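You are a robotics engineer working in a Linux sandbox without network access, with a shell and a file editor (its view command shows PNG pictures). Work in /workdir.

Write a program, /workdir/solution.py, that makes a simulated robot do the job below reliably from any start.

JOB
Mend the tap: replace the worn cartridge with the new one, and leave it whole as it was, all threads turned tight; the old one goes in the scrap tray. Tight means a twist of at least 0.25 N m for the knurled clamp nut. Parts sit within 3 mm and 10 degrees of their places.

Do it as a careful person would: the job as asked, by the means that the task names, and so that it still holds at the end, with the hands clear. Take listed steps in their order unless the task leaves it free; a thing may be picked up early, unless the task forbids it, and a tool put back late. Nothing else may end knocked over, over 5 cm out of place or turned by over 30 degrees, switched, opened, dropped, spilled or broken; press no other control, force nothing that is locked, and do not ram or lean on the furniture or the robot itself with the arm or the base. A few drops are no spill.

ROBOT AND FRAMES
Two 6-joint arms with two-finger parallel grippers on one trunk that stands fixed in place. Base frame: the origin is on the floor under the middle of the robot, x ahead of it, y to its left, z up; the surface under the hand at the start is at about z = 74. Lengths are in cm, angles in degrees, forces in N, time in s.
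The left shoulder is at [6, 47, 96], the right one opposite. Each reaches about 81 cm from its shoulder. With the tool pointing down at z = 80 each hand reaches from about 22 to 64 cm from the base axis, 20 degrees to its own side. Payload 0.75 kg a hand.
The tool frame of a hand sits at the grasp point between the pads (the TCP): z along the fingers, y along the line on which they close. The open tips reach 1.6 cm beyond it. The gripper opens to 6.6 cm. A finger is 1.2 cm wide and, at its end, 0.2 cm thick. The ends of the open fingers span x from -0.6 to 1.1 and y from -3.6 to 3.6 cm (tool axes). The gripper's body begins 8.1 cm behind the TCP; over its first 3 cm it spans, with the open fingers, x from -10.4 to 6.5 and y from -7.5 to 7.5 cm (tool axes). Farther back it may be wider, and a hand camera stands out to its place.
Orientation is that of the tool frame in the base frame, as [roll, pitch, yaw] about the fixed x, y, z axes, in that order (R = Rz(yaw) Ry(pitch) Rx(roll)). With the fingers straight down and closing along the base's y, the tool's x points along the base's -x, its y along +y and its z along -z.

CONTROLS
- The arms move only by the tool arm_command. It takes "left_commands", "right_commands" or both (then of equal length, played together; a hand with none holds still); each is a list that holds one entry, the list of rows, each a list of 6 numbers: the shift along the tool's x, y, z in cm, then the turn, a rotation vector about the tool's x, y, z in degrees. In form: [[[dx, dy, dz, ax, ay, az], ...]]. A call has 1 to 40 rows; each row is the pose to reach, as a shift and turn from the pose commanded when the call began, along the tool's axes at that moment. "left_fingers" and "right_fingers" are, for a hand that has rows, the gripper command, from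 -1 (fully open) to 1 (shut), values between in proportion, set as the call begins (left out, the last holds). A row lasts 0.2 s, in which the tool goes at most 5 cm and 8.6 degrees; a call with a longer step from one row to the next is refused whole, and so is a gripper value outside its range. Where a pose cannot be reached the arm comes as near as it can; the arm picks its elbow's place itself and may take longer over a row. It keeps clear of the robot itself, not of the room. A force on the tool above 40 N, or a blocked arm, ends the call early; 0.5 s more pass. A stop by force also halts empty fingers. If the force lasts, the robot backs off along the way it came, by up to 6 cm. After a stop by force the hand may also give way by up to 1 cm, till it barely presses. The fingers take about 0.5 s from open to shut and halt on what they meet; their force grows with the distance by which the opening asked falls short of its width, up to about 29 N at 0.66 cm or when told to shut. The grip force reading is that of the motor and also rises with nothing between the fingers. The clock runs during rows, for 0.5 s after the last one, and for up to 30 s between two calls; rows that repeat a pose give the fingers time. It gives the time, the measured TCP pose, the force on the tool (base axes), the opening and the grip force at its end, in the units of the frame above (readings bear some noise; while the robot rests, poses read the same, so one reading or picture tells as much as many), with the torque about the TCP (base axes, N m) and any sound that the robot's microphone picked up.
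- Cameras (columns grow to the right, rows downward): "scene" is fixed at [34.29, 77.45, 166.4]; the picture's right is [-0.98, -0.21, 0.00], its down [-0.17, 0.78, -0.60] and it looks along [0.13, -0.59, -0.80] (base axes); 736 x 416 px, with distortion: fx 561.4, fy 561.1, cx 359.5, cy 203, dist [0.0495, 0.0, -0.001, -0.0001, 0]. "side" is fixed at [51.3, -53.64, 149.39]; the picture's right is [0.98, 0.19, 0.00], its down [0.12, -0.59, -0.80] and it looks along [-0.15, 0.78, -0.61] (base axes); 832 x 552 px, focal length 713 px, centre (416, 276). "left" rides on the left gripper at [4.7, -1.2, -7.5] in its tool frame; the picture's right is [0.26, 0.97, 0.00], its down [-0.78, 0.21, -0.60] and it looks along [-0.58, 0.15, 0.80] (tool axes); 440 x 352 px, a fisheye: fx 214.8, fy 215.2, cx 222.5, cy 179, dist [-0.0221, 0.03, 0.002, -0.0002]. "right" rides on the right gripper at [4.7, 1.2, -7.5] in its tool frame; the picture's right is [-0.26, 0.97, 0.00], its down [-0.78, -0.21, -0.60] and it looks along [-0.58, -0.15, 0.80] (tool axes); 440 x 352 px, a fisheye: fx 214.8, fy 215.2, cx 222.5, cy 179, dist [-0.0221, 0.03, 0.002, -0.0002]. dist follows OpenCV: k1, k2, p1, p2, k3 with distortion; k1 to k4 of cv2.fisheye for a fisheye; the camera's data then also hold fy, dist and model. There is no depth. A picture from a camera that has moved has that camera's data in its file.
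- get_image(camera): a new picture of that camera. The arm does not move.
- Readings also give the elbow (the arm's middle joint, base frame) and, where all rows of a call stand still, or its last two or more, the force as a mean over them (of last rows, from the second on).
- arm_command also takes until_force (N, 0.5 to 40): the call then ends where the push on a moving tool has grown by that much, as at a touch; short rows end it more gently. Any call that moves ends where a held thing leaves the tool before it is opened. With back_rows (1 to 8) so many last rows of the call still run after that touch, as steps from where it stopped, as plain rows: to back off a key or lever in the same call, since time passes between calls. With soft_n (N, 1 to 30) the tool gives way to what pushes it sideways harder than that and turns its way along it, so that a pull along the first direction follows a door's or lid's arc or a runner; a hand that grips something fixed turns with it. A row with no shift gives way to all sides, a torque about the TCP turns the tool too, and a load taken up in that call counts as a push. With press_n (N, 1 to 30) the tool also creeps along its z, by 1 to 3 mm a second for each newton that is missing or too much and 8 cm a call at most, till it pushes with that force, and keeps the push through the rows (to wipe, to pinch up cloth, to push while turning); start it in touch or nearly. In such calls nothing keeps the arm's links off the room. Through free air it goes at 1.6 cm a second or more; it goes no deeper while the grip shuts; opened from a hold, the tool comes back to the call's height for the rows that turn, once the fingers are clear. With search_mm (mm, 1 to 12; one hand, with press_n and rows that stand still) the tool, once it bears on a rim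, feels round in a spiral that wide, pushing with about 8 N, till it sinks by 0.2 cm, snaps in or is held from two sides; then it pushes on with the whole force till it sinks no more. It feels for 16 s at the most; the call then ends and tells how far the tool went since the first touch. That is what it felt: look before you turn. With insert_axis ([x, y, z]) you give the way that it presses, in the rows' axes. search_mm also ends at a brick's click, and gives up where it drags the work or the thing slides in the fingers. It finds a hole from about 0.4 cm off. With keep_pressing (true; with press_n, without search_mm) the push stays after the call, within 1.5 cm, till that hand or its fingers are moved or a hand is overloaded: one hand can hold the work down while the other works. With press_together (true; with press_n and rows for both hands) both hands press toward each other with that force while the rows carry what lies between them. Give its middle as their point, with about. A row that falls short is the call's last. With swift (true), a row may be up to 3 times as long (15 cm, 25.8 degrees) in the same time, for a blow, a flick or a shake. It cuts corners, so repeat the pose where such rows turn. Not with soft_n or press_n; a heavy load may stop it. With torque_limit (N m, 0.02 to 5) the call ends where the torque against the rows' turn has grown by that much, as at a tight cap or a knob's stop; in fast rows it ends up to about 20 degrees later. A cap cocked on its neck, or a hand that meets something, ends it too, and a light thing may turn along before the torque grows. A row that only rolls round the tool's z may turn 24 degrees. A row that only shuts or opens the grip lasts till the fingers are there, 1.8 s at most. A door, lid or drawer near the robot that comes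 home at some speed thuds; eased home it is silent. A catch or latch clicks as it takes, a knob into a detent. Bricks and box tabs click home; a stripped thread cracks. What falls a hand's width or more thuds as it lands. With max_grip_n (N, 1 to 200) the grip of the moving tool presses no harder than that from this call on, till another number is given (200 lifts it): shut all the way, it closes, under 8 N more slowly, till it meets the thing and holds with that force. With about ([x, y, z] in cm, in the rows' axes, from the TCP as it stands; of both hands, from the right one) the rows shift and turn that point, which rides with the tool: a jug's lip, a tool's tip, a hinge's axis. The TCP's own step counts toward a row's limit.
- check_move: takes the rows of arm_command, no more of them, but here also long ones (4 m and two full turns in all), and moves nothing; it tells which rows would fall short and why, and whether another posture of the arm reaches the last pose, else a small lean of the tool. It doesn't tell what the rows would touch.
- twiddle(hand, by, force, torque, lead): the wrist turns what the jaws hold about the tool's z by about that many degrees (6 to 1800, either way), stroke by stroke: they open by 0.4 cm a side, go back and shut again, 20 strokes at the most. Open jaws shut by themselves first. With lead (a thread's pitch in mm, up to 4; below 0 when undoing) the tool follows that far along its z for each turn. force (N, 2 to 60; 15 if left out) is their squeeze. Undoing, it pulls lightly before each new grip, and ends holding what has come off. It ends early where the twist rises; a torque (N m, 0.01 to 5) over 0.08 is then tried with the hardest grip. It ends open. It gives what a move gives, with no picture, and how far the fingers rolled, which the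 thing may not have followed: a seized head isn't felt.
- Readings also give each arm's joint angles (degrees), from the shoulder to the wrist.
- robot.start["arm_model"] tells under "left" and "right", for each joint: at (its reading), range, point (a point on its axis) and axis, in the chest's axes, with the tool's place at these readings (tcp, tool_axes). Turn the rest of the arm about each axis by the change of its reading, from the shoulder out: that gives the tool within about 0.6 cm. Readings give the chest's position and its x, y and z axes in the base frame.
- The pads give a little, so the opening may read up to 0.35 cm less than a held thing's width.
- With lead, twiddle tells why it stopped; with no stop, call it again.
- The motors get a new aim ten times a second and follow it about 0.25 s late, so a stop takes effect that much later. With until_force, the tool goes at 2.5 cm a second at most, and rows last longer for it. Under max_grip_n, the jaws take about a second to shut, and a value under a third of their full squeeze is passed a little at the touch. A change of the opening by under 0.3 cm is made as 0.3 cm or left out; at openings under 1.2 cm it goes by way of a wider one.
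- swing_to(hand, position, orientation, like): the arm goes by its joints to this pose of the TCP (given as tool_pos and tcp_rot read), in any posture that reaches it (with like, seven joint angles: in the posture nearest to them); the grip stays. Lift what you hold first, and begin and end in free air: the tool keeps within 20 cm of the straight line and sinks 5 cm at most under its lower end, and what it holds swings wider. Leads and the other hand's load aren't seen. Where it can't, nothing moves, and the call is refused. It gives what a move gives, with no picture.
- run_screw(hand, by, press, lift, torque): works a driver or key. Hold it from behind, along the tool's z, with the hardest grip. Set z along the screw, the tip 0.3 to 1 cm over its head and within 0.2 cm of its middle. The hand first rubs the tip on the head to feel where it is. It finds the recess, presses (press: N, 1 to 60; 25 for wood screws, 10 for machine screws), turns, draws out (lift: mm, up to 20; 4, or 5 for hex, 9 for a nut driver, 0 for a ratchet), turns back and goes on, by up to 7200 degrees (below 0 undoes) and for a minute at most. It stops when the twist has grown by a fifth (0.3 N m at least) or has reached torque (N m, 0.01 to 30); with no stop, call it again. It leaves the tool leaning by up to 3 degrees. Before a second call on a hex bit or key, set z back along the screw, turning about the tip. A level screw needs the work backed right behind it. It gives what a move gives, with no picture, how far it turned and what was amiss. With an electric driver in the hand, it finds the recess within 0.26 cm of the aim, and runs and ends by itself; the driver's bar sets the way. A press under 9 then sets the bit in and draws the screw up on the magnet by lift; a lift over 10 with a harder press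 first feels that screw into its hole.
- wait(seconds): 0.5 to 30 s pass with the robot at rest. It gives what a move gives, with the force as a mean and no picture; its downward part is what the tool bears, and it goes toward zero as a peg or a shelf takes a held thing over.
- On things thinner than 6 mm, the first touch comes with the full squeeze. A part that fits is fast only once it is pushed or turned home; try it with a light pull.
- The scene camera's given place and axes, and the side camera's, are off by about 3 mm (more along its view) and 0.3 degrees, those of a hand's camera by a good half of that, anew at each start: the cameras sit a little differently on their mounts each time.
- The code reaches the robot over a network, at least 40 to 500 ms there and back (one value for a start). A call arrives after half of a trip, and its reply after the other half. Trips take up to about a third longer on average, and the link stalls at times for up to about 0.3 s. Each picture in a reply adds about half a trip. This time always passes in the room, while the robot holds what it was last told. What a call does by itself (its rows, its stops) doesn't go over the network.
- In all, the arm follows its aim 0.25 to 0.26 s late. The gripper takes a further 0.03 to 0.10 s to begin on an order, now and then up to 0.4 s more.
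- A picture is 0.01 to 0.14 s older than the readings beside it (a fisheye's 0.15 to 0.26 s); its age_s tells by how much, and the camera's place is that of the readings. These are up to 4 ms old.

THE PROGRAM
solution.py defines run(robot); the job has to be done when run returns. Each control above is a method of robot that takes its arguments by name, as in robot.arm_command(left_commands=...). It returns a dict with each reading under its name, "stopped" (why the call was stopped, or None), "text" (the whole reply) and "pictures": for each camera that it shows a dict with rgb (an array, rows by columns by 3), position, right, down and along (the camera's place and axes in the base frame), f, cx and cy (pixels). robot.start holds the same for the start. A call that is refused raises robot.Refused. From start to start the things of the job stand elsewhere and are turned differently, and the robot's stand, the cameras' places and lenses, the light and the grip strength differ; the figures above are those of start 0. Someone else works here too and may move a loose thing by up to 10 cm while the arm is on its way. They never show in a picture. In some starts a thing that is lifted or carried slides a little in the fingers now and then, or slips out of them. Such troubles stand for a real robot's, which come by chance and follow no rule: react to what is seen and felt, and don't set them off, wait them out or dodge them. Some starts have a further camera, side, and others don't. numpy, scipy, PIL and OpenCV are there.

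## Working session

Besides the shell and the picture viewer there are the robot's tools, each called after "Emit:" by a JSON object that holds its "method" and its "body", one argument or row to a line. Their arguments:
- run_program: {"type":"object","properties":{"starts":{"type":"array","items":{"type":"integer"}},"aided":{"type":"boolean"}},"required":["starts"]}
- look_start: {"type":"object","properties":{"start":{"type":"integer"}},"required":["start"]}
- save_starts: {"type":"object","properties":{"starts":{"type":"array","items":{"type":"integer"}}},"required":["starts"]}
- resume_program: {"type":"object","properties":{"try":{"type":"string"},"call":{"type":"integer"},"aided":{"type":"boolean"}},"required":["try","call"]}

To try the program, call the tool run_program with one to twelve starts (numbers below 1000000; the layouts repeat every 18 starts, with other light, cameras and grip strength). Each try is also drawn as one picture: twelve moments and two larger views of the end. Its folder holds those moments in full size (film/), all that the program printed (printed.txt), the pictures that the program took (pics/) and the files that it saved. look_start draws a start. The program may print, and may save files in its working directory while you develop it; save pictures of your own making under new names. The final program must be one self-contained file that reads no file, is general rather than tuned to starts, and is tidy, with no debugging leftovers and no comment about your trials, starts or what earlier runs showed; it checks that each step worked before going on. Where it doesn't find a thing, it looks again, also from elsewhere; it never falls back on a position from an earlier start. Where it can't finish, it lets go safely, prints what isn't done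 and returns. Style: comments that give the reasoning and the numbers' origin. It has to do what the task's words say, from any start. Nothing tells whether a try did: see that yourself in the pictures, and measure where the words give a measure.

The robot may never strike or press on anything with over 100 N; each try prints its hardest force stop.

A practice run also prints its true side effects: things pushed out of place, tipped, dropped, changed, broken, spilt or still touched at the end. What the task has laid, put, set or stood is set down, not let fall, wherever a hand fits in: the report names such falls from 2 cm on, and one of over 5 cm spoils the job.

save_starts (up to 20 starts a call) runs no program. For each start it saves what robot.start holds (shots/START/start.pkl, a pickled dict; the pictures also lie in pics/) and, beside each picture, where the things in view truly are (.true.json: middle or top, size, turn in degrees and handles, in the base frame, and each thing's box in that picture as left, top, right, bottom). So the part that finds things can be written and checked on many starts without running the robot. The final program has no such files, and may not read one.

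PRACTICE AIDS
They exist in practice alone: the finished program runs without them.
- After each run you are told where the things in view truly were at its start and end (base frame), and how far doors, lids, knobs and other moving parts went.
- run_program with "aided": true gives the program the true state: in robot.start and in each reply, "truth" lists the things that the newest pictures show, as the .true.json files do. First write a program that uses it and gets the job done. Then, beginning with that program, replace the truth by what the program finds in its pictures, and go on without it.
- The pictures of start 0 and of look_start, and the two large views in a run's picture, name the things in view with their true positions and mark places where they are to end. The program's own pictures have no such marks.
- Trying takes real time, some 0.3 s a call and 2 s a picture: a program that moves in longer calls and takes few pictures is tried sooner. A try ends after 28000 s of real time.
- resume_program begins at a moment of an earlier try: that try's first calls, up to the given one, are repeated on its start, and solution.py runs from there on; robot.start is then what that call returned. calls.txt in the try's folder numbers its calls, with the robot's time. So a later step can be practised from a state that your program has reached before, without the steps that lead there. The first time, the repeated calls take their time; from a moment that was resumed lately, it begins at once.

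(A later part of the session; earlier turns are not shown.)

```bash
cd /workdir; wc -l solution.py src/*.py; ls runs | tail -30
```

```text
  1705 solution.py
    98 src/a_head.py
   152 src/b_camera.py
   158 src/c_bench.py
   266 src/d_hand.py
   111 src/e_find.py
   283 src/f_part.py
   637 src/h_job.py
  3410 total
035_start13
035_start14
035_start15
035_start16
035_start17
035_start9
036_start0
036_start1
036_start10
036_start11
036_start13
036_start15
036_start16
036_start4
036_start5
036_start6
036_start7
036_start9
037_start46
037_start47
037_start48
037_start49
037_start50
037_start51
037_start52
037_start53
037_start54
037_start55
037_start56
037_start57
```

```bash
cd /workdir; sed -n 1,520p solution.py
```

```text
"""Replace the worn cartridge of a mixer tap.

The leaflet gives the stack from below: cartridge (lug in the notch), pressure ring, clamp nut,
shroud, lever (over the spout).  The left hand takes the stack off, stands the parts on the
bench and puts them back.  A cartridge that lies, or has to go, beyond its reach is passed on
by way of a spot on the bench that both hands reach.  Each step is checked by a picture or by the
fingers' opening; a part that slips, topples or has been moved is sought and taken again.

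The fits leave under a millimetre of play, while the arms' readings are off by millimetres and
degrees.  So the true pose of a hand is measured: the grain of the bench, seen by the fixed
camera, is a map, and each picture of a hand's camera is matched to it.  All places below are
in that map's frame (close to the base frame), in cm and degrees.  The sizes and colours of the
tap's parts are as the hands' cameras show them; those of the robot are from its description.
"""
import contextlib
import copy
import functools
import itertools

import cv2
import numpy as np
from scipy.ndimage import gaussian_filter1d, map_coordinates, median_filter, uniform_filter1d
from scipy.optimize import least_squares
from scipy.spatial.transform import Rotation

BENCH_Z = 74.0                  # the top that the robot and the tap stand on
COLLAR_Z = BENCH_Z + 12.5       # the rim of the brass collar that takes the cartridge
LEVER_TOP = BENCH_Z + 17.5      # the top of the whole tap
UP = np.array([0.0, 0.0, 1.0])


class Trouble(Exception):
    """A step did not work and cannot be put right."""


class Mishap(Trouble):
    """A part slipped or would not go in; the step may be tried again."""


# ---------------------------------------------------------------------------------------------
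# Geometry
# ---------------------------------------------------------------------------------------------

def turn(vector):
    """Rotation matrix of a rotation vector in degrees."""
    return Rotation.from_rotvec(np.array(vector, float), degrees=True).as_matrix()


def turn_of(matrix):
    """Rotation vector, in degrees, of a rotation matrix."""
    return Rotation.from_matrix(matrix).as_rotvec(degrees=True)


def unit(v):
    return v / (np.linalg.norm(v, axis=-1, keepdims=True) + 1e-12)


def swing(a, b):
    """The smallest rotation that takes direction a to direction b."""
    axis = np.cross(a, b)
    return turn(unit(axis) * np.degrees(np.arctan2(np.linalg.norm(axis), np.dot(a, b))))


def angle_between(a, b):
    return np.degrees(np.arccos(np.clip(np.dot(unit(a), unit(b)), -1, 1)))


def wrap(angle):
    return (angle + 180) % 360 - 180


def bearing(v):
    return np.degrees(np.arctan2(v[1], v[0]))


def heading(angle):
    return np.array([np.cos(np.radians(angle)), np.sin(np.radians(angle)), 0.0])


def at_height(place, z):
    return np.array([place[0], place[1], z], float)


def apart(a, b):
    """Level distance between two places."""
    return float(np.hypot(a[0] - b[0], a[1] - b[1]))


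def upright(R):
    """The orientation with its z axis set vertical."""
    return swing(R[:, 2], UP) @ R


def tool_rot(yaw, lean=0.0):
    """Fingers down, leaning ahead by `lean`.  At yaw 0 the camera is on the robot's side."""
    return turn([0, 0, yaw]) @ turn([0, -lean, 0]) @ np.diag([-1.0, 1.0, -1.0])


# ---------------------------------------------------------------------------------------------
# Pictures
# ---------------------------------------------------------------------------------------------

def blur(image, sigma):
    return cv2.GaussianBlur(image, (0, 0), sigma)


def disc(radius):
    return cv2.getStructuringElement(cv2.MORPH_ELLIPSE, (2 * int(radius) + 1,) * 2)


class View:
    """One picture, with the lens and the pose (p, R) of its camera."""

    def __init__(self, picture):
        self.rgb = np.asarray(picture["rgb"])
        self.height, self.width = self.rgb.shape[:2]
        self.p = np.array(picture["position"], float)
        u, _, vt = np.linalg.svd(np.array([picture[k] for k in ("right", "down", "along")]).T)
        self.R = u @ vt
        self.focal = np.array([picture["f"], picture.get("fy", picture["f"])], float)
        self.centre = np.array([picture["cx"], picture["cy"]], float)
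        self.fisheye = picture.get("model") == "fisheye"
        self.k = np.array(picture.get("dist", np.zeros(5)), float)
        self._tint = self._slopes = None

    def placed(self, p, R):
        """The same picture with another pose of the camera."""
        other = copy.copy(self)
        other.p, other.R = np.array(p, float), R
        return other

    def _bend(self, theta):
        t, k = theta ** 2, self.k
        return 1 + t * (k[0] + t * (k[1] + t * (k[2] + t * k[3])))

    def _distort(self, a, b):
        k, r2 = self.k, a * a + b * b
        gain = 1 + r2 * (k[0] + r2 * (k[1] + r2 * k[4]))
        return (a * gain + 2 * k[2] * a * b + k[3] * (r2 + 2 * a * a),
                b * gain + k[2] * (r2 + 2 * b * b) + 2 * k[3] * a * b)

    def project(self, points):
        q = (np.asarray(points, float) - self.p) @ self.R
        x, y, z = q[..., 0], q[..., 1], q[..., 2]
        if self.fisheye:
            r = np.hypot(x, y) + 1e-9
            theta = np.arctan2(r, z)
            gain = theta * self._bend(theta) / r
            a, b = x * gain, y * gain
        else:
            z = np.maximum(z, 1e-3)
            a, b = self._distort(x / z, y / z)
        return np.stack([a, b], -1) * self.focal + self.centre

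    def rays(self, pixels):
        q = (np.asarray(pixels, float) - self.centre) / self.focal
        a, b = q[..., 0], q[..., 1]
        if self.fisheye:
            r = theta = np.hypot(a, b) + 1e-9
            for _ in range(6):
                theta = r / self._bend(theta)
            rays = np.stack([np.sin(theta) * a / r, np.sin(theta) * b / r, np.cos(theta)], -1)
        else:
            x, y = a, b
            for _ in range(6):
                da, db = self._distort(x, y)
                x, y = x + a - da, y + b - db
            rays = unit(np.stack([x, y, np.ones_like(x)], -1))
        return rays @ self.R.T

    def hit(self, pixels, z):
        """Where the rays of these pixels meet the level z (far away, if they don't)."""
        d = self.rays(pixels)
        return self.p + d * ((z - self.p[2]) / np.minimum(d[..., 2:], -1e-3))

    def pixels(self):
        return np.stack(np.meshgrid(np.arange(self.width), np.arange(self.height)), -1)

    def shows(self, pixels, margin=3):
        """Whether pixels lie in the picture; a fisheye's corners are dark from 1.09 f on."""
        u, v = pixels[..., 0], pixels[..., 1]
        inside = (u > margin) & (u < self.width - margin) & (v > margin) & (v < self.height - margin)
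        if self.fisheye:
            inside &= np.linalg.norm((pixels - self.centre) / self.focal, axis=-1) < 1.06
        return inside

    def sample(self, image, points, how=cv2.INTER_LINEAR):
        """The values of an image of this view at a 2-D array of points."""
        uv = self.project(points).astype(np.float32)
        return cv2.remap(image, uv[..., 0], uv[..., 1], how)

    def tint(self):
        """Redness log(r/g), yellowness log(g/b) and lightness log(g), less those of the bench.

        Measured against the bench, they don't depend on the camera's gain or colour cast.
        """
        if self._tint is None:
            log = np.log(blur(self.rgb.astype(np.float32), 0.7) + 4)
            tint = np.dstack([log[..., 0] - log[..., 1], log[..., 1] - log[..., 2], log[..., 1]])
            spot = self.hit(self.pixels(), BENCH_Z)
            near = (np.abs(spot[..., 0] - 43) < 25) & (np.abs(spot[..., 1] - 15) < 50)
            warm = tint[near & (tint > [0.03, 0.1, np.log(50)]).all(2)]
            if len(warm) < 500:
                warm = tint.reshape(-1, 3)
            # The bench has the commonest of the warm colours.
            counts, reds, yellows = np.histogram2d(warm[:, 0], warm[:, 1], 50)
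            i, j = np.unravel_index(blur(counts, 1.5).argmax(), counts.shape)
            wood = warm[np.hypot(warm[:, 0] - reds[i], (warm[:, 1] - yellows[j]) / 2) < 0.08]
            self._tint = tint - np.median(wood if len(wood) else warm, 0)
        return self._tint

    def slopes(self):
        """The structure tensor (uu, uv, vv); from 3 % a pixel on, all edges count about alike."""
        if self._slopes is None:
            dv, du = np.gradient(blur(np.log(self.rgb.astype(np.float32) + 20), 1.2), axis=(0, 1))
            tensor = np.dstack([(du * du).sum(2), (du * dv).sum(2), (dv * dv).sum(2)])
            tensor = blur(tensor / (tensor[..., :1] + tensor[..., 2:] + 0.03 ** 2), 1.0)
            self._slopes = tensor * self.shows(self.pixels())[..., None]
        return self._slopes


def level_grid(centre, z, half, step):
    """A square of points at the level z; rows run along x, columns along y."""
    s = np.arange(-round(half / step), round(half / step) + 1) * step
    x, y = np.meshgrid(centre[0] + s, centre[1] + s, indexing="ij")
    return np.dstack([x, y, np.full_like(x, z)])


def find_edges(view, image, points, tangents, reach, signed=False):
    """Look across the picture of a contour, `reach` pixels to either side, for the best edge.

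    Gives the edges' pixels, the contour's normals and the edges' steepness.  With `signed`,
    only edges count that get lighter toward the contour's left.
    """
    uv = view.project(points)
    along = unit(view.project(points + 1e-3 * tangents) - uv)
    normal = np.c_[along[:, 1], -along[:, 0]]
    s = np.arange(-reach - 2, reach + 2.01, 0.25)
    line = uv[:, None] + s[None, :, None] * normal[:, None]
    slopes = np.array([gaussian_filter1d(map_coordinates(
        channel, [line[..., 1], line[..., 0]], order=1, mode="nearest"), 3, axis=1, order=1) * 4
        for channel in np.moveaxis(np.atleast_3d(image), 2, 0)])
    steep = slopes.mean(0) if signed else np.sqrt((slopes ** 2).mean(0))
    # Only true peaks count, and of two like ones the nearer.
    peak = (steep >= np.roll(steep, 1, 1)) & (steep > np.roll(steep, -1, 1)) & (np.abs(s) <= reach)
    best = (steep * peak * (1 - 0.5 * (s / reach) ** 2)).argmax(1)
    rows = np.arange(len(uv))
    return uv + s[best, None] * normal, normal, (steep * peak)[rows, best] * view.shows(uv)


# ---------------------------------------------------------------------------------------------
# The bench as a map
# ---------------------------------------------------------------------------------------------

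def band_pass(image, mask, fine, coarse):
    """Keep the detail between two scales (pixels), from the masked pixels alone."""
    def mean(sigma):
        return blur(image * mask, sigma) / (blur(mask, sigma) + 1e-4)
    return (mean(fine) - mean(coarse)) * mask


class Bench:
    """The grain of the bench from above, and the matching of pictures to it."""

    STEP = 0.125                # cm a cell: about a hand camera's pixel from working height

    def __init__(self):
        x, y = np.meshgrid(np.arange(16, 92, self.STEP), np.arange(-44, 76, self.STEP), indexing="ij")
        self.points = np.dstack([x, y, np.full_like(x, BENCH_Z)])
        self.views = []
        self.hidden = np.zeros((0, 4))      # balls (x, y, z, radius) that may mirror the wood
        self.rebuild()

    def wood(self, view):
        """The picture's log lightness, and the mask of what has the bench's colour."""
        red, yellow, light = np.moveaxis(view.tint(), 2, 0)
        rays = view.rays(view.pixels())
        usable = (light > -0.9) & (rays[..., 2] < -0.3) & view.shows(view.pixels(), 1)
        plain = usable & (np.abs(red) < 0.1) & (np.abs(yellow) < 0.2)
        # Knots are redder, as the tap's block is, but under 4.5 cm across.
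        brown = usable & ~plain & (red > 0) & (red < 0.4) & (np.abs(yellow) < 0.25)
        count, labels, stats, middles = cv2.connectedComponentsWithStats((~plain).astype(np.uint8))
        size = stats[:, 2:4].max(1) * np.linalg.norm(view.hit(middles, BENCH_Z) - view.p, axis=1)
        share = np.bincount(labels.ravel(), brown.ravel(), count) / np.maximum(stats[:, 4], 1)
        mask = plain | ((size / view.focal[0] < 4.5) & (share > 0.95))[labels]
        for ball in self.hidden:
            way = ball[:3] - view.p
            mask &= rays @ unit(way) < np.sqrt(max(0, 1 - ball[3] ** 2 / (way @ way)))
        return (np.log(view.rgb.astype(np.float32).mean(2) + 4),
                cv2.erode(mask.astype(np.uint8), disc(2)).astype(np.float32))

    @staticmethod
    def flatten(view, image, mask, points):
        return (view.sample(image, points, cv2.INTER_CUBIC),
                (view.sample(mask, points) > 0.99).astype(np.float32))

    def rebuild(self):
        views, self.views = self.views, []
        self.total = np.zeros(self.points.shape[:2], np.float32)
        self.weight = np.zeros_like(self.total)
        for view in views:
            self.add(view)

    def add(self, view):
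        """Blend a picture of known pose into the map; finer pixels count for more."""
        image, mask = self.flatten(view, *self.wood(view), self.points)
        distance = np.linalg.norm(self.points - view.p, axis=2)
        cells_a_pixel = distance ** 2 / (view.p[2] - BENCH_Z) / view.focal[0] / self.STEP
        weight = (mask / (1 + cells_a_pixel ** 2)).astype(np.float32)
        self.total += weight * band_pass(image, mask, 0.3, 2.0 / self.STEP)
        self.weight += weight
        self.views.append(view)

    def rescale(self, factor, about):
        """Stretch the map's frame about a point of the bench."""
        self.views = [v.placed(about + factor * (v.p - about), v.R) for v in self.views]
        self.rebuild()

    def is_bare(self, place, radius):
        """Whether the pictures showed nothing but wood round this place."""
        near = np.linalg.norm(self.points[::3, ::3, :2] - place[:2], axis=2) < radius
        return near.any() and (self.weight[::3, ::3][near] > 0).mean() > 0.97

    def shows_taken(self, view, place, rows):
        """Whether a picture's top rows show something other than wood on much of 6 by 6 cm."""
        square = level_grid(place, BENCH_Z, 3, 0.25)
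        pixels, wood = view.project(square), self.flatten(view, *self.wood(view), square)[1]
        return np.mean(view.shows(pixels, 5) & (pixels[..., 1] < rows) & (wood == 0)) > 0.4

    def _layer(self, view, skip):
        """The part of the map that a camera may see, with every skip-th cell."""
        reach = 1.5 * (view.p[2] - BENCH_Z) + 4
        middle = view.hit(view.centre, BENCH_Z) * 0.5 + view.p * 0.5
        if not view.fisheye:
            middle, reach = self.points.mean((0, 1)), 100
        low, high = [np.maximum(0, (middle[:2] + d - self.points[0, 0, :2]) / self.STEP).astype(int)
                     for d in (-reach, reach)]
        part = np.s_[low[0]:high[0]:skip, low[1]:high[1]:skip]
        grain = self.total / (self.weight + 1e-9)
        return (self.points[part], blur(grain, 0.4 * skip)[part],
                (self.weight[part] > 0).astype(np.float32))

    def _refine(self, view, picture, layer, scales, rounds, prior):
        """Gauss-Newton on the camera's pose; gives the view and the grains' correlation."""
        points, grain, known = layer
        cell = points[1, 0, 0] - points[0, 0, 0]
        image = blur(picture[0], 0.4 * cell / self.STEP)
        start, stiffness = prior
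        score = 0.0
        for _ in range(rounds):
            seen, mask = self.flatten(view, image, picture[1], points)
            mask *= known
            ok = cv2.erode(mask, disc(1)) > 0
            if ok.sum() * cell ** 2 < 60:       # less than 60 cm2 of common wood says nothing
                return view, 0.0
            a, b = [band_pass(g, mask, scales[0] / cell, scales[1] / cell) for g in (seen, grain)]
            a, b = a / a[ok].std(), b / b[ok].std()
            dx, dy = [g[ok] for g in np.gradient((a + b) / 2, cell)]
            ray = points[ok] - view.p
            pull = np.c_[dx, dy, -(dx * ray[:, 0] + dy * ray[:, 1]) / ray[:, 2]]
            jacobian = np.c_[pull, np.radians(np.cross(ray, pull))]
            misfit = (a - b)[ok]
            spread = 1.48 * np.median(np.abs(misfit)) + 0.05
            # Steep rays count most; misfits are alike over about 1 cm2, which makes one sample.
            weight = unit(ray)[:, 2] ** 2 / (1 + (misfit / (1.5 * spread)) ** 2) * (cell / spread) ** 2
            drift = np.r_[view.p - start.p, turn_of(view.R @ start.R.T)]
            step = 1.2 * np.linalg.solve(jacobian.T @ (jacobian * weight[:, None]) + np.diag(stiffness),
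                                         jacobian.T @ (weight * misfit) - stiffness * drift)
            view = view.placed(view.p + step[:3], turn(step[3:]) @ view.R)
            score = np.average(a[ok] * b[ok], weights=weight) / np.sqrt(
                np.average(a[ok] ** 2, weights=weight) * np.average(b[ok] ** 2, weights=weight))
            if np.abs(step).max() < 0.08 * cell:
                break
        return view, score

    def _guesses(self, view, picture, layer, spread):
        """The best few poses among tilts of up to `spread` degrees, each at its best shift."""
        points, grain, known = layer
        cell, slack = points[1, 0, 0] - points[0, 0, 0], 5
        target = np.pad(band_pass(grain, known, 0.6, 2.5 / cell), slack)
        image, found = blur(picture[0], 1.6), []
        tilts = np.arange(-spread, spread + 0.1, 2.0)
        for tilt in [(a, b, c) for a in tilts for b in tilts for c in (-3, 0, 3)]:
            guess = view.placed(view.p, turn(tilt) @ view.R)
            seen, mask = self.flatten(guess, image, picture[1], points)
            seen = np.clip(band_pass(seen, mask * known, 0.6, 2.5 / cell), -0.06, 0.06)
            match = cv2.matchTemplate(target, seen, cv2.TM_CCORR) / (np.linalg.norm(seen) + 1e-6)
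            i, j = np.unravel_index(match.argmax(), match.shape)
            found.append((match.max(), guess.placed(view.p + cell * np.array([i - slack, j - slack, 0]),
                                                    guess.R)))
        return [guess for _, guess in sorted(found, key=lambda f: -f[0])[:5]]

    def match(self, view, cm, degrees):
        """The view with its true pose, given one that is good to about so many cm and degrees.

        Also gives the correlation of the picture with the map: about 0.9 where they fit.
        """
        picture = self.wood(view)
        prior = view, 1 / np.repeat([cm, degrees], 3) ** 2.0
        coarse = self._layer(view, 4)
        guesses = self._guesses(view, picture, coarse, 2 * round(degrees)) if degrees >= 2 else [view]
        view, score = max((self._refine(g, picture, coarse, (0.5, 2.5), 8, prior) for g in guesses),
                          key=lambda found: found[1])
        for skip, scales in ((2, (0.25, 1.2)), (1, (0.15, 0.8)))[:2 if view.fisheye else 1]:
            view, score = self._refine(view, picture, self._layer(view, skip), scales, 7, prior)
        return view, score




# ---------------------------------------------------------------------------------------------
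# A hand
# ---------------------------------------------------------------------------------------------

class Hand:
    """One arm with its gripper and camera.  p and R are the tool's true pose."""

    OPEN = 6.6
    TRAVEL_Z = 96.0     # a cartridge hanging from here passes 4 cm over the tap's collar
    # The outline of the +y fingertip, open, as the hand's camera sees it (tool axes).
    FINGERTIP = np.array([[1.04, 4.32, 0.38], [0.91, 3.3, 1.65],
                          [-0.09, 3.27, 1.58], [-0.85, 3.5, -0.51]])

    def __init__(self, robot, side, bench):
        self.robot, self.side, self.bench = robot, side, bench
        self.shoulder = np.array([6.0, 47.0 if side == "left" else -47.0, 96.0])
        self._take(robot.start)
        self.aim_p, self.aim_R = self.sagless(self.read_p, self.read_R)     # the commanded pose
        self.shift, self.twist = np.zeros(3), np.eye(3)         # the true pose less the one read
        self.matched_at, self.score = None, 0.0
        self.part, self.grasp, self.lean = None, None, 0        # what it holds, and how
        self.home = np.array([28.0, 1.05 * self.shoulder[1], 104.0])
        view = View(robot.start["pictures"][side])
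        self.mount_R = self.read_R.T @ view.R
        self.mount = self._find_mount(view.placed(self.read_R.T @ (view.p - self.read_p), self.mount_R))

    def _take(self, reply):
        def reading(name):
            return np.array(reply[f"{self.side}_{name}"], float)
        self.read_p = reading("tool_pos")
        self.read_R = Rotation.from_euler("xyz", reading("tcp_rot"), degrees=True).as_matrix()
        self.force, self.moment = reading("contact_force"), reading("moment")
        self.width = float(reading("width"))
        self.joints = reading("joint angles")
        # The roll of forearm and wrist together: about the tool's yaw, counted from the arm's line.
        self.wrist = (self.joints[4] + self.joints[6]) * (1 if self.side == "left" else -1)
        self.stopped = reply.get("stopped")

    def _find_mount(self, view):
        """The camera's true place on the gripper, from the dark fingertips in its picture."""
        points, tangents = [], []
        for side in (-1, 1):
            corners = self.FINGERTIP * [1, side, 1]
            for a, b in zip(corners, corners[1:]):
                points += [a + t * (b - a) for t in np.linspace(0.15, 0.85, 8)]
                tangents += [side * (a - b)] * 8
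        points, tangents = np.array(points), np.array(tangents)
        grey, given = view.rgb.astype(float).mean(2), view.p
        for reach in (10, 5, 3):
            edges, normals, _ = find_edges(view, grey, points, tangents, reach, signed=True)

            def misfit(p):
                off = ((view.placed(p, view.R).project(points) - edges) * normals).sum(1)
                return np.r_[off, p - given]
            view = view.placed(least_squares(misfit, view.p, loss="cauchy", f_scale=0.5).x, view.R)
        return view.p

    @property
    def p(self):
        return self.read_p + self.shift

    @property
    def R(self):
        return self.twist @ self.read_R

    def azimuth(self, place):
        """The direction in which the arm reaches out for a place: the middle of the wrist's yaw."""
        return bearing(place - self.shoulder)

    def facing(self, place, lean):
        """The yaw for working at a place: along the arm's line, as a rule.

        Near by, a leaning hand would line up with the forearm, which is the wrist's dead point.
        """
        azimuth = self.azimuth(place)
        return azimuth - np.copysign(30, azimuth) * (lean > 20 and apart(place, self.shoulder) < 62)

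    def reaches(self, p, R):
        """The wrist lies 20 cm behind the tool point, and gets 60.6 cm from the shoulder."""
        return np.linalg.norm(p - 20 * R[:, 2] - self.shoulder) < 59.5

    def sagless(self, p, R):
        """The command that holds a pose: the arm's weight bends the shoulder, 1.3 degrees at 50 cm."""
        raised = turn(np.cross(p - self.shoulder, UP) * 1.3 / 50)
        return self.shoulder + raised @ (p - self.shoulder), raised @ R

    def within_reach(self, p, R):
        """A point, drawn toward the shoulder as far as the arm needs."""
        while not self.reaches(p, R) and apart(p, self.shoulder) > 30:
            p = p - 0.25 * heading(self.azimuth(p))
        return p

    def overhead(self, place, R):
        """The point at travelling height over a place, or the nearest that the arm reaches."""
        return self.within_reach(at_height(place, max(place[2], self.TRAVEL_Z)), R)

    # -- holding ------------------------------------------------------------------------------

    def hold(self, part):
        """Note the part's pose in the tool's frame."""
        self.part, self.grasp = part, (self.R.T @ (part.foot - self.p), self.R.T @ part.R)

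    def load(self):
        """The pose of the held part, if it still sits in the fingers as last noted."""
        return self.p + self.R @ self.grasp[0], self.R @ self.grasp[1]

    def yaw_for(self, direction):
        """The yaw at which the held part's x axis has this bearing."""
        return direction - bearing(tool_rot(0) @ self.grasp[1][:, 0])
```

```bash
cd /workdir; sed -n 520,1075p solution.py
```

```text
    def carrying_to(self, foot, yaw, axis=UP):
        """The tool's pose, at about this yaw, that gives the held part this foot and axis."""
        R = tool_rot(yaw, self.lean)
        R = swing(R @ self.grasp[1][:, 2], axis) @ R
        return foot - R @ self.grasp[0], R

    # -- seeing -------------------------------------------------------------------------------

    def look(self, learn=False):
        """Take a picture, and measure the hand's true pose by it; `learn` adds it to the map."""
        picture = self.robot.get_image(camera=self.side)["pictures"][self.side]
        view = View(picture).placed(self.p + self.R @ self.mount, self.R @ self.mount_R)
        # The readings' error changes by about 0.3 cm and 1 degree over 10 cm.
        way = 100 if self.matched_at is None else np.linalg.norm(self.read_p - self.matched_at)
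        cm, degrees = min(1.5, 0.1 + 0.03 * way), min(3, 0.6 + 0.07 * way)
        found, self.score = self.bench.match(view, cm, degrees)
        if self.score < 0.6 and degrees < 2:
            found, self.score = self.bench.match(view, 0.6, 2)
        if self.score < 0.6:
            return view
        R = found.R @ self.mount_R.T
        self.twist, self.shift = R @ self.read_R.T, found.p - R @ self.mount - self.read_p
        self.matched_at = self.read_p
        if learn and self.score > 0.8:
            self.bench.add(found)
        return found

    # -- moving -------------------------------------------------------------------------------

    def _command(self, rows, **options):
        """Play rows, and keep track of the commanded pose."""
        rows = [[float(v) for v in row] for row in rows]
        reply = self.robot.arm_command(**{f"{self.side}_commands": [rows]}, **options)
        self._take(reply)
        self.aim_p = self.aim_p + self.aim_R @ rows[-1][:3]
        self.aim_R = self.aim_R @ turn(rows[-1][3:])
        # A stop, or a pose out of reach, makes where the arm got to the commanded pose.
        if self.stopped or "out of reach" in reply["text"]:
            self.aim_p, self.aim_R = self.read_p, self.read_R
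        if self.part and (self.width < self.part.width - 0.5 or "left the tool" in str(self.stopped)):
            raise Mishap(f"the {self.part.name} slipped")

    def press(self, force, seconds, way=-UP, **options):
        """Creep straight down (or up) till the hand pushes with this force; then stop pushing."""
        try:
            self._command([np.zeros(6)] * round(seconds / 0.2), press_n=force,
                          insert_axis=(self.aim_R.T @ way).tolist(), **options)
        finally:
            self.anchor()

    def anchor(self):
        """Command the measured pose anew, for pressing has moved the command by an unknown way."""
        p, R = self.sagless(self.read_p, self.read_R)
        with contextlib.suppress(self.robot.Refused):       # at the very end of the arm's reach
            self._take(self.robot.swing_to(
                hand=self.side, position=p.tolist(), like=self.joints.tolist(),
                orientation=Rotation.from_matrix(R).as_euler("xyz", degrees=True).tolist()))
        self.aim_p, self.aim_R = p, R

    def nudge(self, shift, rotation=(0, 0, 0)):
        """Shift and turn the commanded pose (base axes), at most 2.5 cm and 8 degrees a row."""
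        row = np.r_[self.aim_R.T @ shift, self.aim_R.T @ rotation]
        count = int(min(39, 1 + 1.58 * max(np.linalg.norm(shift) / 2.5, np.linalg.norm(rotation) / 8)))
        eased = (1 - np.cos(np.pi * np.arange(1, count + 1) / count)) / 2
        self._command([row * part for part in np.r_[eased, 1]])

    def roll(self, angle, rise=0.0, pace=20, **options):
        """Turn the last joint alone; counter-clockwise from above counts positive."""
        count = int(min(39, np.ceil(abs(angle) / pace)))
        row = np.array([0, 0, -rise, 0, 0, -angle])
        self._command([row * min(1, (i + 1) / count) for i in range(count + 1)], **options)

    def aim_at(self, p, R):
        """Command a pose as it is, without regard to where the hand has got to."""
        p, R = self.sagless(p - self.shift, self.twist.T @ R)
        self.nudge(p - self.aim_p, turn_of(R @ self.aim_R.T))

    def relax(self):
        """Command the pose that the hand is in, so that it neither pushes nor springs off."""
        self.aim_at(self.p, self.R)

    def shut(self, force=200):
        """Shut the fingers; gives their opening, which says nothing if a jolt has halted them."""
        for _ in range(2):
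            self._command([np.zeros(6)] * 2, max_grip_n=force, **{f"{self.side}_fingers": 1})
            if not self.stopped:
                return self.width
        raise Mishap(f"the {self.side} hand is caught on something")

    def open(self, width=OPEN):
        """Open the fingers; a jolt halts them, so the order may have to be repeated."""
        self.part = None
        for _ in range(4):
            self._command([np.zeros(6)] * 2, **{f"{self.side}_fingers": 1 - 2 * width / self.OPEN})
            if self.width > width - 0.3 and not self.stopped:
                return
        raise Trouble(f"the {self.side} gripper does not open")

    def move(self, p, R):
        """Go straight to a pose through free air, to within the joints' friction (1 to 4 cm)."""
        # A big change of yaw has to go the way round that the wrist's stops allow.
        wrist = wrap(bearing(R[:, 1]) - 90 - self.azimuth(p))
        if abs(wrist - self.wrist) > 100:
            self.roll(np.clip(wrist, -160, 160) - self.wrist)
        self.aim_at(p, R)
        if self.stopped or np.linalg.norm(p - self.p) > 7:
            raise Trouble(f"the {self.side} arm did not get through")

    def correct(self, p, R):
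        """Add the pose's error to the command.  Repeated, this works through the friction."""
        self.nudge(p - self.p, turn_of(self.twist.T @ R @ self.read_R.T))

    def lift(self, z):
        """Rise to about this height; friction holds a rising hand back by 1 to 4 cm."""
        z = min(z, self.TRAVEL_Z - 1)
        for _ in range(3):
            if self.p[2] < z - 1:
                self.nudge(self.within_reach(at_height(self.p, z + 1), self.R) - self.p)

    def travel(self, p, R):
        """Go over everything to a pose."""
        if apart(p, self.p) > 2.5 or np.linalg.norm(turn_of(R @ self.R.T)) > 20:
            if self.p[2] < self.TRAVEL_Z - 2:
                self.move(self.overhead(at_height(self.p, self.TRAVEL_Z + 1), self.R), self.R)
            if np.linalg.norm(self.overhead(p, R) - p) > 0.5:
                self.move(self.overhead(p, R), R)
        self.move(p, R)

    def descend(self, p, R):
        """Go down to a grasp in steps, each of which corrects the sideways error.

        Gives False if something holds the hand up before it gets there.  The force reading is
        mostly friction, which swings by 5 N, so only its growth since the last free step counts.
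        """
        free = None
        for _ in range(20):
            z, left = self.p[2], self.p[2] - p[2]
            if left < 0.04:
                return True
            asked = min(max(0.8, left / 3), left + 0.02)
            # From 2.8 cm down the open fingers pass the shroud, with 0.5 cm to spare.
            if left > 2.8 and abs(R[:, 1] @ (p - self.p)) > 0.25:
                asked = np.clip(left - 3.4, 0, asked)
            self.correct(at_height(p, z - asked), R)
            if z - self.p[2] > 0.6 * asked:
                free = self.force[2] if free is None else min(self.force[2], free + 1)
            if self.stopped or self.force[2] > 8 + (5 if free is None else free):
                break
        return self.p[2] < p[2] + 0.4

    def park(self):
        """Out of the other arm's way and of the fixed camera's view."""
        if np.linalg.norm(self.p - self.home) > 5:
            self.travel(self.home, tool_rot(0))


# ---------------------------------------------------------------------------------------------
# Finding things by their colours (as tints, so against the bench; grey is -0.2, -0.33)
# ---------------------------------------------------------------------------------------------

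DOT_GAP = 1.2       # between the red and the blue dot on the lever


def is_block(red, yellow, light):
    return (red > 0.09) & (red < 0.38) & (yellow > -0.08) & (light < -0.25) & (light > -1.2)


def is_tray(red, yellow, light):
    return (red > 0.3) & (yellow < -0.05) & (light > -1.6)


def is_blue(red, yellow, light):
    return (red < -0.36) & (yellow < -0.6)


def is_wood(red, yellow, light):
    return (np.abs(red) < 0.1) & (np.abs(yellow) < 0.2) & (light > -0.9)


def colour_map(view, colour, grid):
    """The share of that colour at the points of a level grid."""
    mask = colour(*np.moveaxis(view.tint(), 2, 0)) & view.shows(view.pixels(), 0)
    return view.sample(mask.astype(np.float32), grid)


def find_block(view):
    """The middle of the brown block that bears the tap (3 cm high, 10 by 14), or None."""
    grid = level_grid([47, 15], BENCH_Z + 3, 30, 0.25)
    brown = colour_map(view, is_block, grid)
    i, j = np.unravel_index(blur(brown, 16).argmax(), brown.shape)
    brown *= np.linalg.norm(grid - grid[i, j], axis=2) < 13
    brown = cv2.morphologyEx(brown, cv2.MORPH_OPEN, disc(3))
    if brown.sum() / 16 < 50:       # cm2; the tap itself hides a third of the block
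        return None
    return at_height(cv2.minAreaRect(grid[brown > 0.5][:, :2].astype(np.float32))[0], BENCH_Z)


def find_tray(view, near, reach):
    """The middle of the red tray (12 by 10, 2.5 high) within `reach` of a place, or None.

    The rectangle is sought that holds the most red and the least wood, so it may be partly hidden.
    """
    cell = 0.25
    grid = level_grid(near, BENCH_Z + 1.5, reach + 8, cell)
    votes = (colour_map(view, is_tray, grid) - colour_map(view, is_wood, grid)) * cell ** 2
    square = level_grid((0, 0), 0, 8, cell)
    areas = np.max([cv2.filter2D(votes, -1, np.float32(
        (np.abs(square @ heading(a)) < 6) & (np.abs(square @ heading(a + 90)) < 5)))
        for a in range(0, 180, 6)], axis=0)
    if areas.max() < 55:            # cm2, of 120
        return None
    return at_height(grid[areas > areas.max() - 2].mean(0), BENCH_Z)


def find_blue(view, near, reach):
    """The foot of the blue cartridge within `reach` of a place, or None.

    It is blue from 1 to 4.5 cm over the bench and, unlike the leaflet's print, stands on wood.
    """
    cell = 0.25
    levels = [level_grid(near, BENCH_Z + z, reach + 5, cell) for z in (0, 1.5, 3, 4.5)]
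    blue = np.mean([blur(colour_map(view, is_blue, grid), 0.6 / cell) for grid in levels[1:]], axis=0)
    score = blue * (blur(colour_map(view, is_wood, levels[0]), 3 / cell) > 0.25)
    if score.max() < 0.45:
        return None
    return levels[0][np.unravel_index(score.argmax(), score.shape)]


def find_dots(view, near, reach):
    """The pixels of the red and the blue dot on a lever whose top is near this place, or None.

    The dots are 0.6 cm across and 1.2 cm apart.  Differences of the colour channels show them
    alike whether the chrome round them mirrors something dark or light.
    """
    r, g, b = np.moveaxis(view.rgb.astype(np.float32), 2, 0)
    strengths, cell = (r - 2 * g + b, b - r), 0.075
    grid = level_grid(near, near[2], reach + 1.5, cell)
    red, blue = [blur(s, 0.15 / cell) - blur(s, 0.5 / cell)
                 for s in (view.sample(strength, grid) for strength in strengths)]
    best = 0, None
    for angle in range(0, 360, 10):
        step = heading(angle)[:2] * DOT_GAP / cell
        both = np.minimum(red, cv2.warpAffine(blue, np.c_[np.eye(2), -step[::-1]], blue.shape[::-1]))
        at = np.unravel_index(both.argmax(), both.shape)
        if both[at] > best[0]:
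            best = both[at], grid[at] + np.outer([0, DOT_GAP], heading(angle))
    if best[0] < 6:                 # grey levels; the dots give 15 to 50, the rest under 4
        return None
    pixels, found = view.pixels(), []
    for strength, place in zip(strengths, best[1]):
        uv = view.project(place)
        for _ in range(3):
            size = np.linalg.norm(pixels - uv, axis=2) * np.linalg.norm(place - view.p) / view.focal[0]
            floor = np.median(strength[(size > 0.45) & (size < 0.7)])
            weight = strength[size < 0.55] - floor
            weight = np.clip(weight / weight.max(), 0.3, 0.7) - 0.3
            uv = weight @ pixels[size < 0.55] / weight.sum()
        found.append(uv)
    return np.array(found)


def meet(origins, directions):
    """The point nearest to some rays."""
    across = np.eye(3) - directions[:, :, None] * directions[:, None, :]
    return np.linalg.solve(across.sum(0), np.einsum("nij,nj->i", across, origins))


# ---------------------------------------------------------------------------------------------
# The round parts
# ---------------------------------------------------------------------------------------------

GREY = (-0.19, -0.27)
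PADS = np.array([0.25, 0, 0.8])     # the middle of the fingers' pads, in the tool's frame


class Part:
    """A round part of the tap.  Its pose (foot, R) is that of its foot, with z along its axis."""

    name = ""
    drums = rims = ()   # its solid, as (radius, bottom, top), and its edges, as (radius, height)
    matt = False        # whether its sides show too; polished ones mirror the wood
    face = None         # a circle (radius, height) on which it shows its tint (red, yellow)
    tint = None
    seat_z = None       # the height of its foot in the whole tap
    entry = None        # how far over its seat it can first catch on something
    sunk = None         # how far over its seat it is past that, and stops at worst in its fit
    tight_fit = False
    grip = None         # the height of the tool point over its foot
    width = None        # the fingers' opening on it
    squeeze = 200       # newtons; 200 is all that the gripper has
    spans = (0,)        # the points along its x axis that need room on the bench
    aim = None          # the bearing that its x axis has in the tap, where that matters

    def __init__(self):
        self.foot, self.R = None, np.eye(3)

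    def on_tap(self):
        return self.foot[2] > BENCH_Z + 8

    def has_fallen(self):
        return self.R[2, 2] < 0.5

    def grasp_point(self, foot, R):
        """The tool point that has the pads' middle on its axis.

        A leaning fingertip reaches lower with its corner, so it is held that much higher.
        """
        return foot + (self.grip - 0.8 + 0.4 * apart(R[:, 2], (0, 0))) * UP - R @ PADS

    def outline(self, view, foot, R, count):
        """Points and tangents (in the part's axes) of the contours that a camera sees."""
        eye, points, tangents = R.T @ (view.p - foot), [], []
        for radius, z in self.rims:
            for angle in np.linspace(0, 360, count, endpoint=False):
                points.append(at_height(radius * heading(angle), z))
                tangents.append(heading(angle + 90))
        for radius, bottom, top in self.drums:
            if self.matt and apart(eye, (0, 0)) > 2 * radius:
                aside = np.degrees(np.arccos(radius / apart(eye, (0, 0))))
                for z in np.linspace(bottom + 0.3, top - 0.3, count // 8):
                    points += [radius * heading(bearing(eye) + a) + z * UP for a in (-aside, aside)]
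                    tangents += [UP, UP]
        points = np.array(points)
        sight = points[:, None] + unit(eye - points)[:, None] * np.arange(0.1, 8, 0.1)[:, None]
        r, z = np.hypot(sight[..., 0], sight[..., 1]), sight[..., 2]
        hidden = np.any([(r < radius - 0.02) & (z > bottom) & (z < top)
                         for radius, bottom, top in self.drums], axis=(0, 2))
        if foot[2] > BENCH_Z + 8:       # on the tap, what is under the collar's rim is covered
            hidden |= foot[2] + points[:, 2] < COLLAR_Z - 0.5
        return points[~hidden], np.array(tangents)[~hidden]

    def marks(self, view, feet, R):
        """How well (0 to 1) the part's markings show, for each of some places of its foot."""
        return np.ones(len(feet))

    def _guesses(self, view, foot, R, slack):
        """The few poses, within the slack, at which the most edges run along the contours.

        They come as (score, foot, R).
        """
        pixel = np.linalg.norm(foot + self.grip * R[:, 2] - view.p) / view.focal[0]
        step = max(2.5 * pixel, slack[0] / 60)
        shifts = np.stack(np.meshgrid(*[np.arange(-int(s / step), int(s / step) + 1) * step
                                        for s in slack]), -1).reshape(-1, 3)
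        points, tangents = self.outline(view, foot, R, 24)
        places = foot + shifts[:, None] + points @ R.T
        along = view.project(places + 0.01 * tangents @ R.T) - view.project(places)
        u, v = np.moveaxis(unit(along), 2, 0)
        uu, uv, vv = np.moveaxis(view.sample(view.slopes(), places), 2, 0)
        scores = ((uu - vv) * (v * v - u * u) - 4 * uv * u * v).mean(1)
        scores *= self.marks(view, foot + shifts, R)
        guesses = []
        while len(guesses) < 4 and scores.max() > 0:
            best = shifts[scores.argmax()]
            guesses.append((scores.max(), foot + best, R))
            scores[np.linalg.norm(shifts - best, axis=1) < 0.5] = 0
        return guesses

    def _refine(self, view, foot, R, prior, slack):
        """Fit the contours to the edges; gives the share of them that was seen, and the pose."""
        def pose(x):
            return prior + x[:3], R @ turn([x[3], x[4], 0])

        def off(x):
            at, rotation = pose(x)
            return ((view.project(at + points @ rotation.T) - edges) * normals).sum(1)

        def misfit(x):
            # Neighbouring edges err alike, so each counts little, and far ones hardly at all.
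            return np.r_[0.5 * weight * np.arctan(off(x) / 0.7), 2 * x / slack]
        x = np.r_[foot - prior, 0, 0]
        for reach in (4, 3, 2):
            at, rotation = pose(x)
            points, tangents = self.outline(view, at, rotation, 48)
            edges, normals, steep = find_edges(view, view.rgb.astype(np.float32),
                                               at + points @ rotation.T, tangents @ rotation.T, reach)
            weight = np.clip(steep / 2 - 0.5, 0, 1)     # grain and noise give 1 grey level a pixel
            x = x + least_squares(lambda step: misfit(x + step), np.zeros(5), max_nfev=15).x
        at, rotation = pose(x)
        face = np.array([[self.face[0] * heading(a) + self.face[1] * UP for a in range(0, 360, 15)]])
        tint = np.median(view.sample(view.tint(), at + face @ rotation.T)[0], axis=0)
        seen = np.mean(weight * (np.abs(off(x)) < 1)) * self.marks(view, at[None], rotation)[0]
        return seen * (apart(tint, self.tint) < 0.35), at, rotation

    def fit(self, view, foot, R, aside, height, tilt):
        """How well (0 to 1) the picture shows the part near a pose, and the pose that it shows.

        It may be off by so many cm aside and in height, and by so many degrees of tilt.
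        """
        slack = np.array([aside, aside, height, tilt, tilt])
        guesses = self._guesses(view, foot, R, slack[:3])
        fits = [self._refine(view, *guess, foot, slack) for _, *guess in guesses]
        return max(fits, key=lambda found: found[0], default=(0.0, foot, R))


class Lever(Part):
    """Its x axis runs along the blade; the blue dot is on its +y side."""

    name = "lever"
    drums, rims = [(2.1, 0, 2.3), (1.9, 2.3, 2.57)], [(2.1, 2.3), (1.9, 2.57)]
    face, tint = (1.4, 2.57), GREY
    seat_z, entry, sunk, tight_fit = BENCH_Z + 14.9, 1.7, 1.1, True
    grip, width = 2.1, 4.06
    spans = (0, 7)

    def _guesses(self, view, foot, R, slack):
        top = self.drums[-1][2]
        dots = find_dots(view, foot + top * UP, slack[0])
        if dots is None:
            return []
        heights = foot[2] + top + np.arange(-int(slack[2] / 0.4), int(slack[2] / 0.4) + 1) * 0.4
        return [(1, (red + blue) / 2 - top * UP, turn(UP * (bearing(blue - red) - 90)))
                for red, blue in (view.hit(dots, z) for z in heights)]


class Shroud(Part):
    name = "shroud"
    drums, rims = [(2.75, 0, 3.3), (2.35, 3.3, 3.7)], [(2.75, 3.3), (2.35, 3.7), (1.2, 3.7)]
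    face, tint = (1.8, 3.7), GREY
    seat_z, entry, sunk, tight_fit = BENCH_Z + 11.1, 2.9, 1.5, True
    grip, width = 2.5, 5.39


class Nut(Part):
    name = "clamp nut"
    drums, rims = [(2.45, 0, 2.47)], [(2.45, 2.47), (1.19, 2.47)]
    face, tint = (1.8, 2.47), (0.02, 0.49)
    seat_z, entry, sunk = BENCH_Z + 11.5, 2.0, 0.85
    grip, width = 2.2, 4.86
    PITCH, THREAD = 0.15, 0.6       # cm a turn, and cm from tight to free


class Ring(Part):
    name = "pressure ring"
    drums, rims = [(1.9, 0, 0.85)], [(1.9, 0), (1.9, 0.85), (1.16, 0.85)]
    face, tint = (1.5, 0.85), GREY
    seat_z, entry, sunk = BENCH_Z + 12.6, 2.5, 0.35
    grip, width, squeeze = 1.85, 3.68, 15

    def grasp_point(self, foot, R):
        """On the tap the fingertips have to stay over the collar, which is wider than the ring."""
        return super().grasp_point(foot, R) + 0.25 * UP * (foot[2] > BENCH_Z + 8)


class Cartridge(Part):
    """Body, neck and stem; it is held by the neck.  Its x axis points to the lug."""

    drums, matt = [(1.75, 0, 3.25), (1.06, 3.25, 5.3), (0.43, 5.3, 7.15)], True
    rims = [(1.75, 0.1), (1.75, 3.25), (1.06, 5.3), (0.43, 5.35), (0.43, 7.15)]
    face = (0.75, 5.3)
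    seat_z, entry, sunk, tight_fit = BENCH_Z + 9.3, 3.2, 2.6, True
    grip, width = 5.55, 2.06
    LYING_Z = BENCH_Z + 1.75        # the height of its axis when it has fallen over

    def grasp_across(self, fingers, side):
        """The tool's pose on its neck as it lies; side 1 has the camera at its foot, -1 at its stem."""
        closing = unit(np.cross(side * self.R[:, 2], fingers))
        R = np.c_[np.cross(closing, fingers), closing, fingers]
        return at_height(self.foot + 4.55 * self.R[:, 2], self.LYING_Z + 0.2) - R @ PADS, R

    def outline(self, view, foot, R, count):
        """Seen edge-on, the rims of a lying cartridge would outweigh its sides: space them evenly."""
        if R[2, 2] > 0.5:
            return super().outline(view, foot, R, count)
        points, tangents = super().outline(view, foot, R, 3 * count)
        cell = 12 / count * view.focal[0] / np.linalg.norm(foot - view.p)
        _, kept = np.unique(view.project(foot + points @ R.T) // cell, axis=0, return_index=True)
        return points[kept], tangents[kept]

    def marks(self, view, feet, R):
        """Lying, it shows a white band 0.9 cm from its foot, over a fifth lighter than its body."""
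        if R[2, 2] > 0.5:
            return super().marks(view, feet, R)
        arc = [1.75 * turn(a * R[:, 2]) @ UP for a in range(-45, 46, 15)]
        below, band, above = [view.sample(view.tint(), feet[:, None] + z * R[:, 2] + arc)[..., 2]
                              for z in (0.4, 0.9, 1.5)]
        return np.clip((band - np.maximum(below, above)).mean(1) / 0.2, 0, 1)

    def fit_lying(self, view, near, reach):
        """As fit, for a cartridge that lies on its side within `reach` of a place, any way round."""
        def best(count, poses, slack):
            guesses = [guess for middle, axis in poses for guess in self._guesses(
                view, at_height(middle - 3 * axis, self.LYING_Z), swing(UP, axis), (slack, slack, 0))]
            return sorted(guesses, key=lambda guess: -guess[0])[:count]
        rough = best(6, [(near, heading(a)) for a in range(0, 360, 15)], reach)
        fine = best(3, [(foot + 3 * R[:, 2], turn(a * UP) @ R[:, 2])
                        for _, foot, R in rough for a in range(-12, 13, 3)], 0.7)
        fits = [self._refine(view, foot, R, foot, np.array([1, 1, 0.15, 8, 8])) for _, foot, R in fine]
        return max(fits, key=lambda found: found[0], default=(0.0, self.foot, self.R))


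class WornCartridge(Cartridge):
    name, tint = "worn cartridge", (-0.03, -0.13)

    def marks(self, view, feet, R):
        """It is as brown as the bench; standing, its dark olive stem tells it from the wood."""
        if R[2, 2] < 0.5:
            return super().marks(view, feet, R)
        stem = feet[:, None] + np.outer(np.linspace(5.8, 7, 7), R[:, 2])
        red, yellow, light = np.median(view.sample(view.tint(), stem), axis=1).T
        return (red - yellow / 2 < -0.06) & (light < -0.15)     # the stem gives -0.22 and -0.9


class NewCartridge(Cartridge):
    name, tint = "new cartridge", (-0.62, -0.82)
    lug_read_at = None              # where it stood when the lug's direction was read


def find_collar(view, near):
    """The middle of the empty seat's brass rim, and the share of its outline that was seen.

    Only its outer edge (radius 2.07), where chrome turns yellow, is free of walls and shadows.
    """
    yellow = view.rgb[..., 0].astype(np.float32) - view.rgb[..., 2]
    outward = np.array([heading(a) for a in range(0, 360, 5)])

    def rim(xy):
        return at_height(xy, COLLAR_Z) + 2.07 * outward

    def off(xy):
        return ((view.project(rim(xy)) - edges) * normals).sum(1)
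    middle = near[:2]
    for reach in (10, 5, 3):
        edges, normals, steep = find_edges(view, yellow, rim(middle), np.cross(UP, outward), reach,
                                           signed=True)
        weight = np.clip(steep / 6 - 0.3, 0, 1)
        middle = least_squares(lambda xy: weight * off(xy), middle, loss="cauchy", f_scale=0.5).x
    return at_height(middle, COLLAR_Z), np.mean(weight * (np.abs(off(middle)) < 1))


def find_mark(view, centre, radius, width):
    """The bearing of the bluest stretch, `width` cm long, of a level circle.

    That is the blue lug against the wood, or the notch in the brass collar.  Also gives how many
    times more it stands out than any other stretch.
    """
    image = view.rgb[..., 2].astype(np.float32) - view.rgb[..., 1]
    angles = np.arange(0.0, 360)
    circle = centre + np.array([[(radius + d) * heading(a) for a in angles] for d in (-0.05, 0, 0.05)])
    profile = view.sample(image, circle).mean(0)
    profile = np.maximum(profile, 0.6 * np.median(profile))     # lit or shaded, yellow is yellow
    span = round(np.degrees(width / radius))
    profile = profile - median_filter(profile, 3 * span, mode="wrap")
    means = uniform_filter1d(profile, span, mode="wrap")
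    off = wrap(angles - means.argmax())
    weight = (np.clip(profile / means.max(), 0.3, 0.7) - 0.3) * (np.abs(off) < 0.8 * span)
    return (wrap(means.argmax() + weight @ off / weight.sum()),
            means.max() / max(means[np.abs(off) > 1.2 * span].max(), 1.0))


# ---------------------------------------------------------------------------------------------
# The job
# ---------------------------------------------------------------------------------------------

class Job:
```

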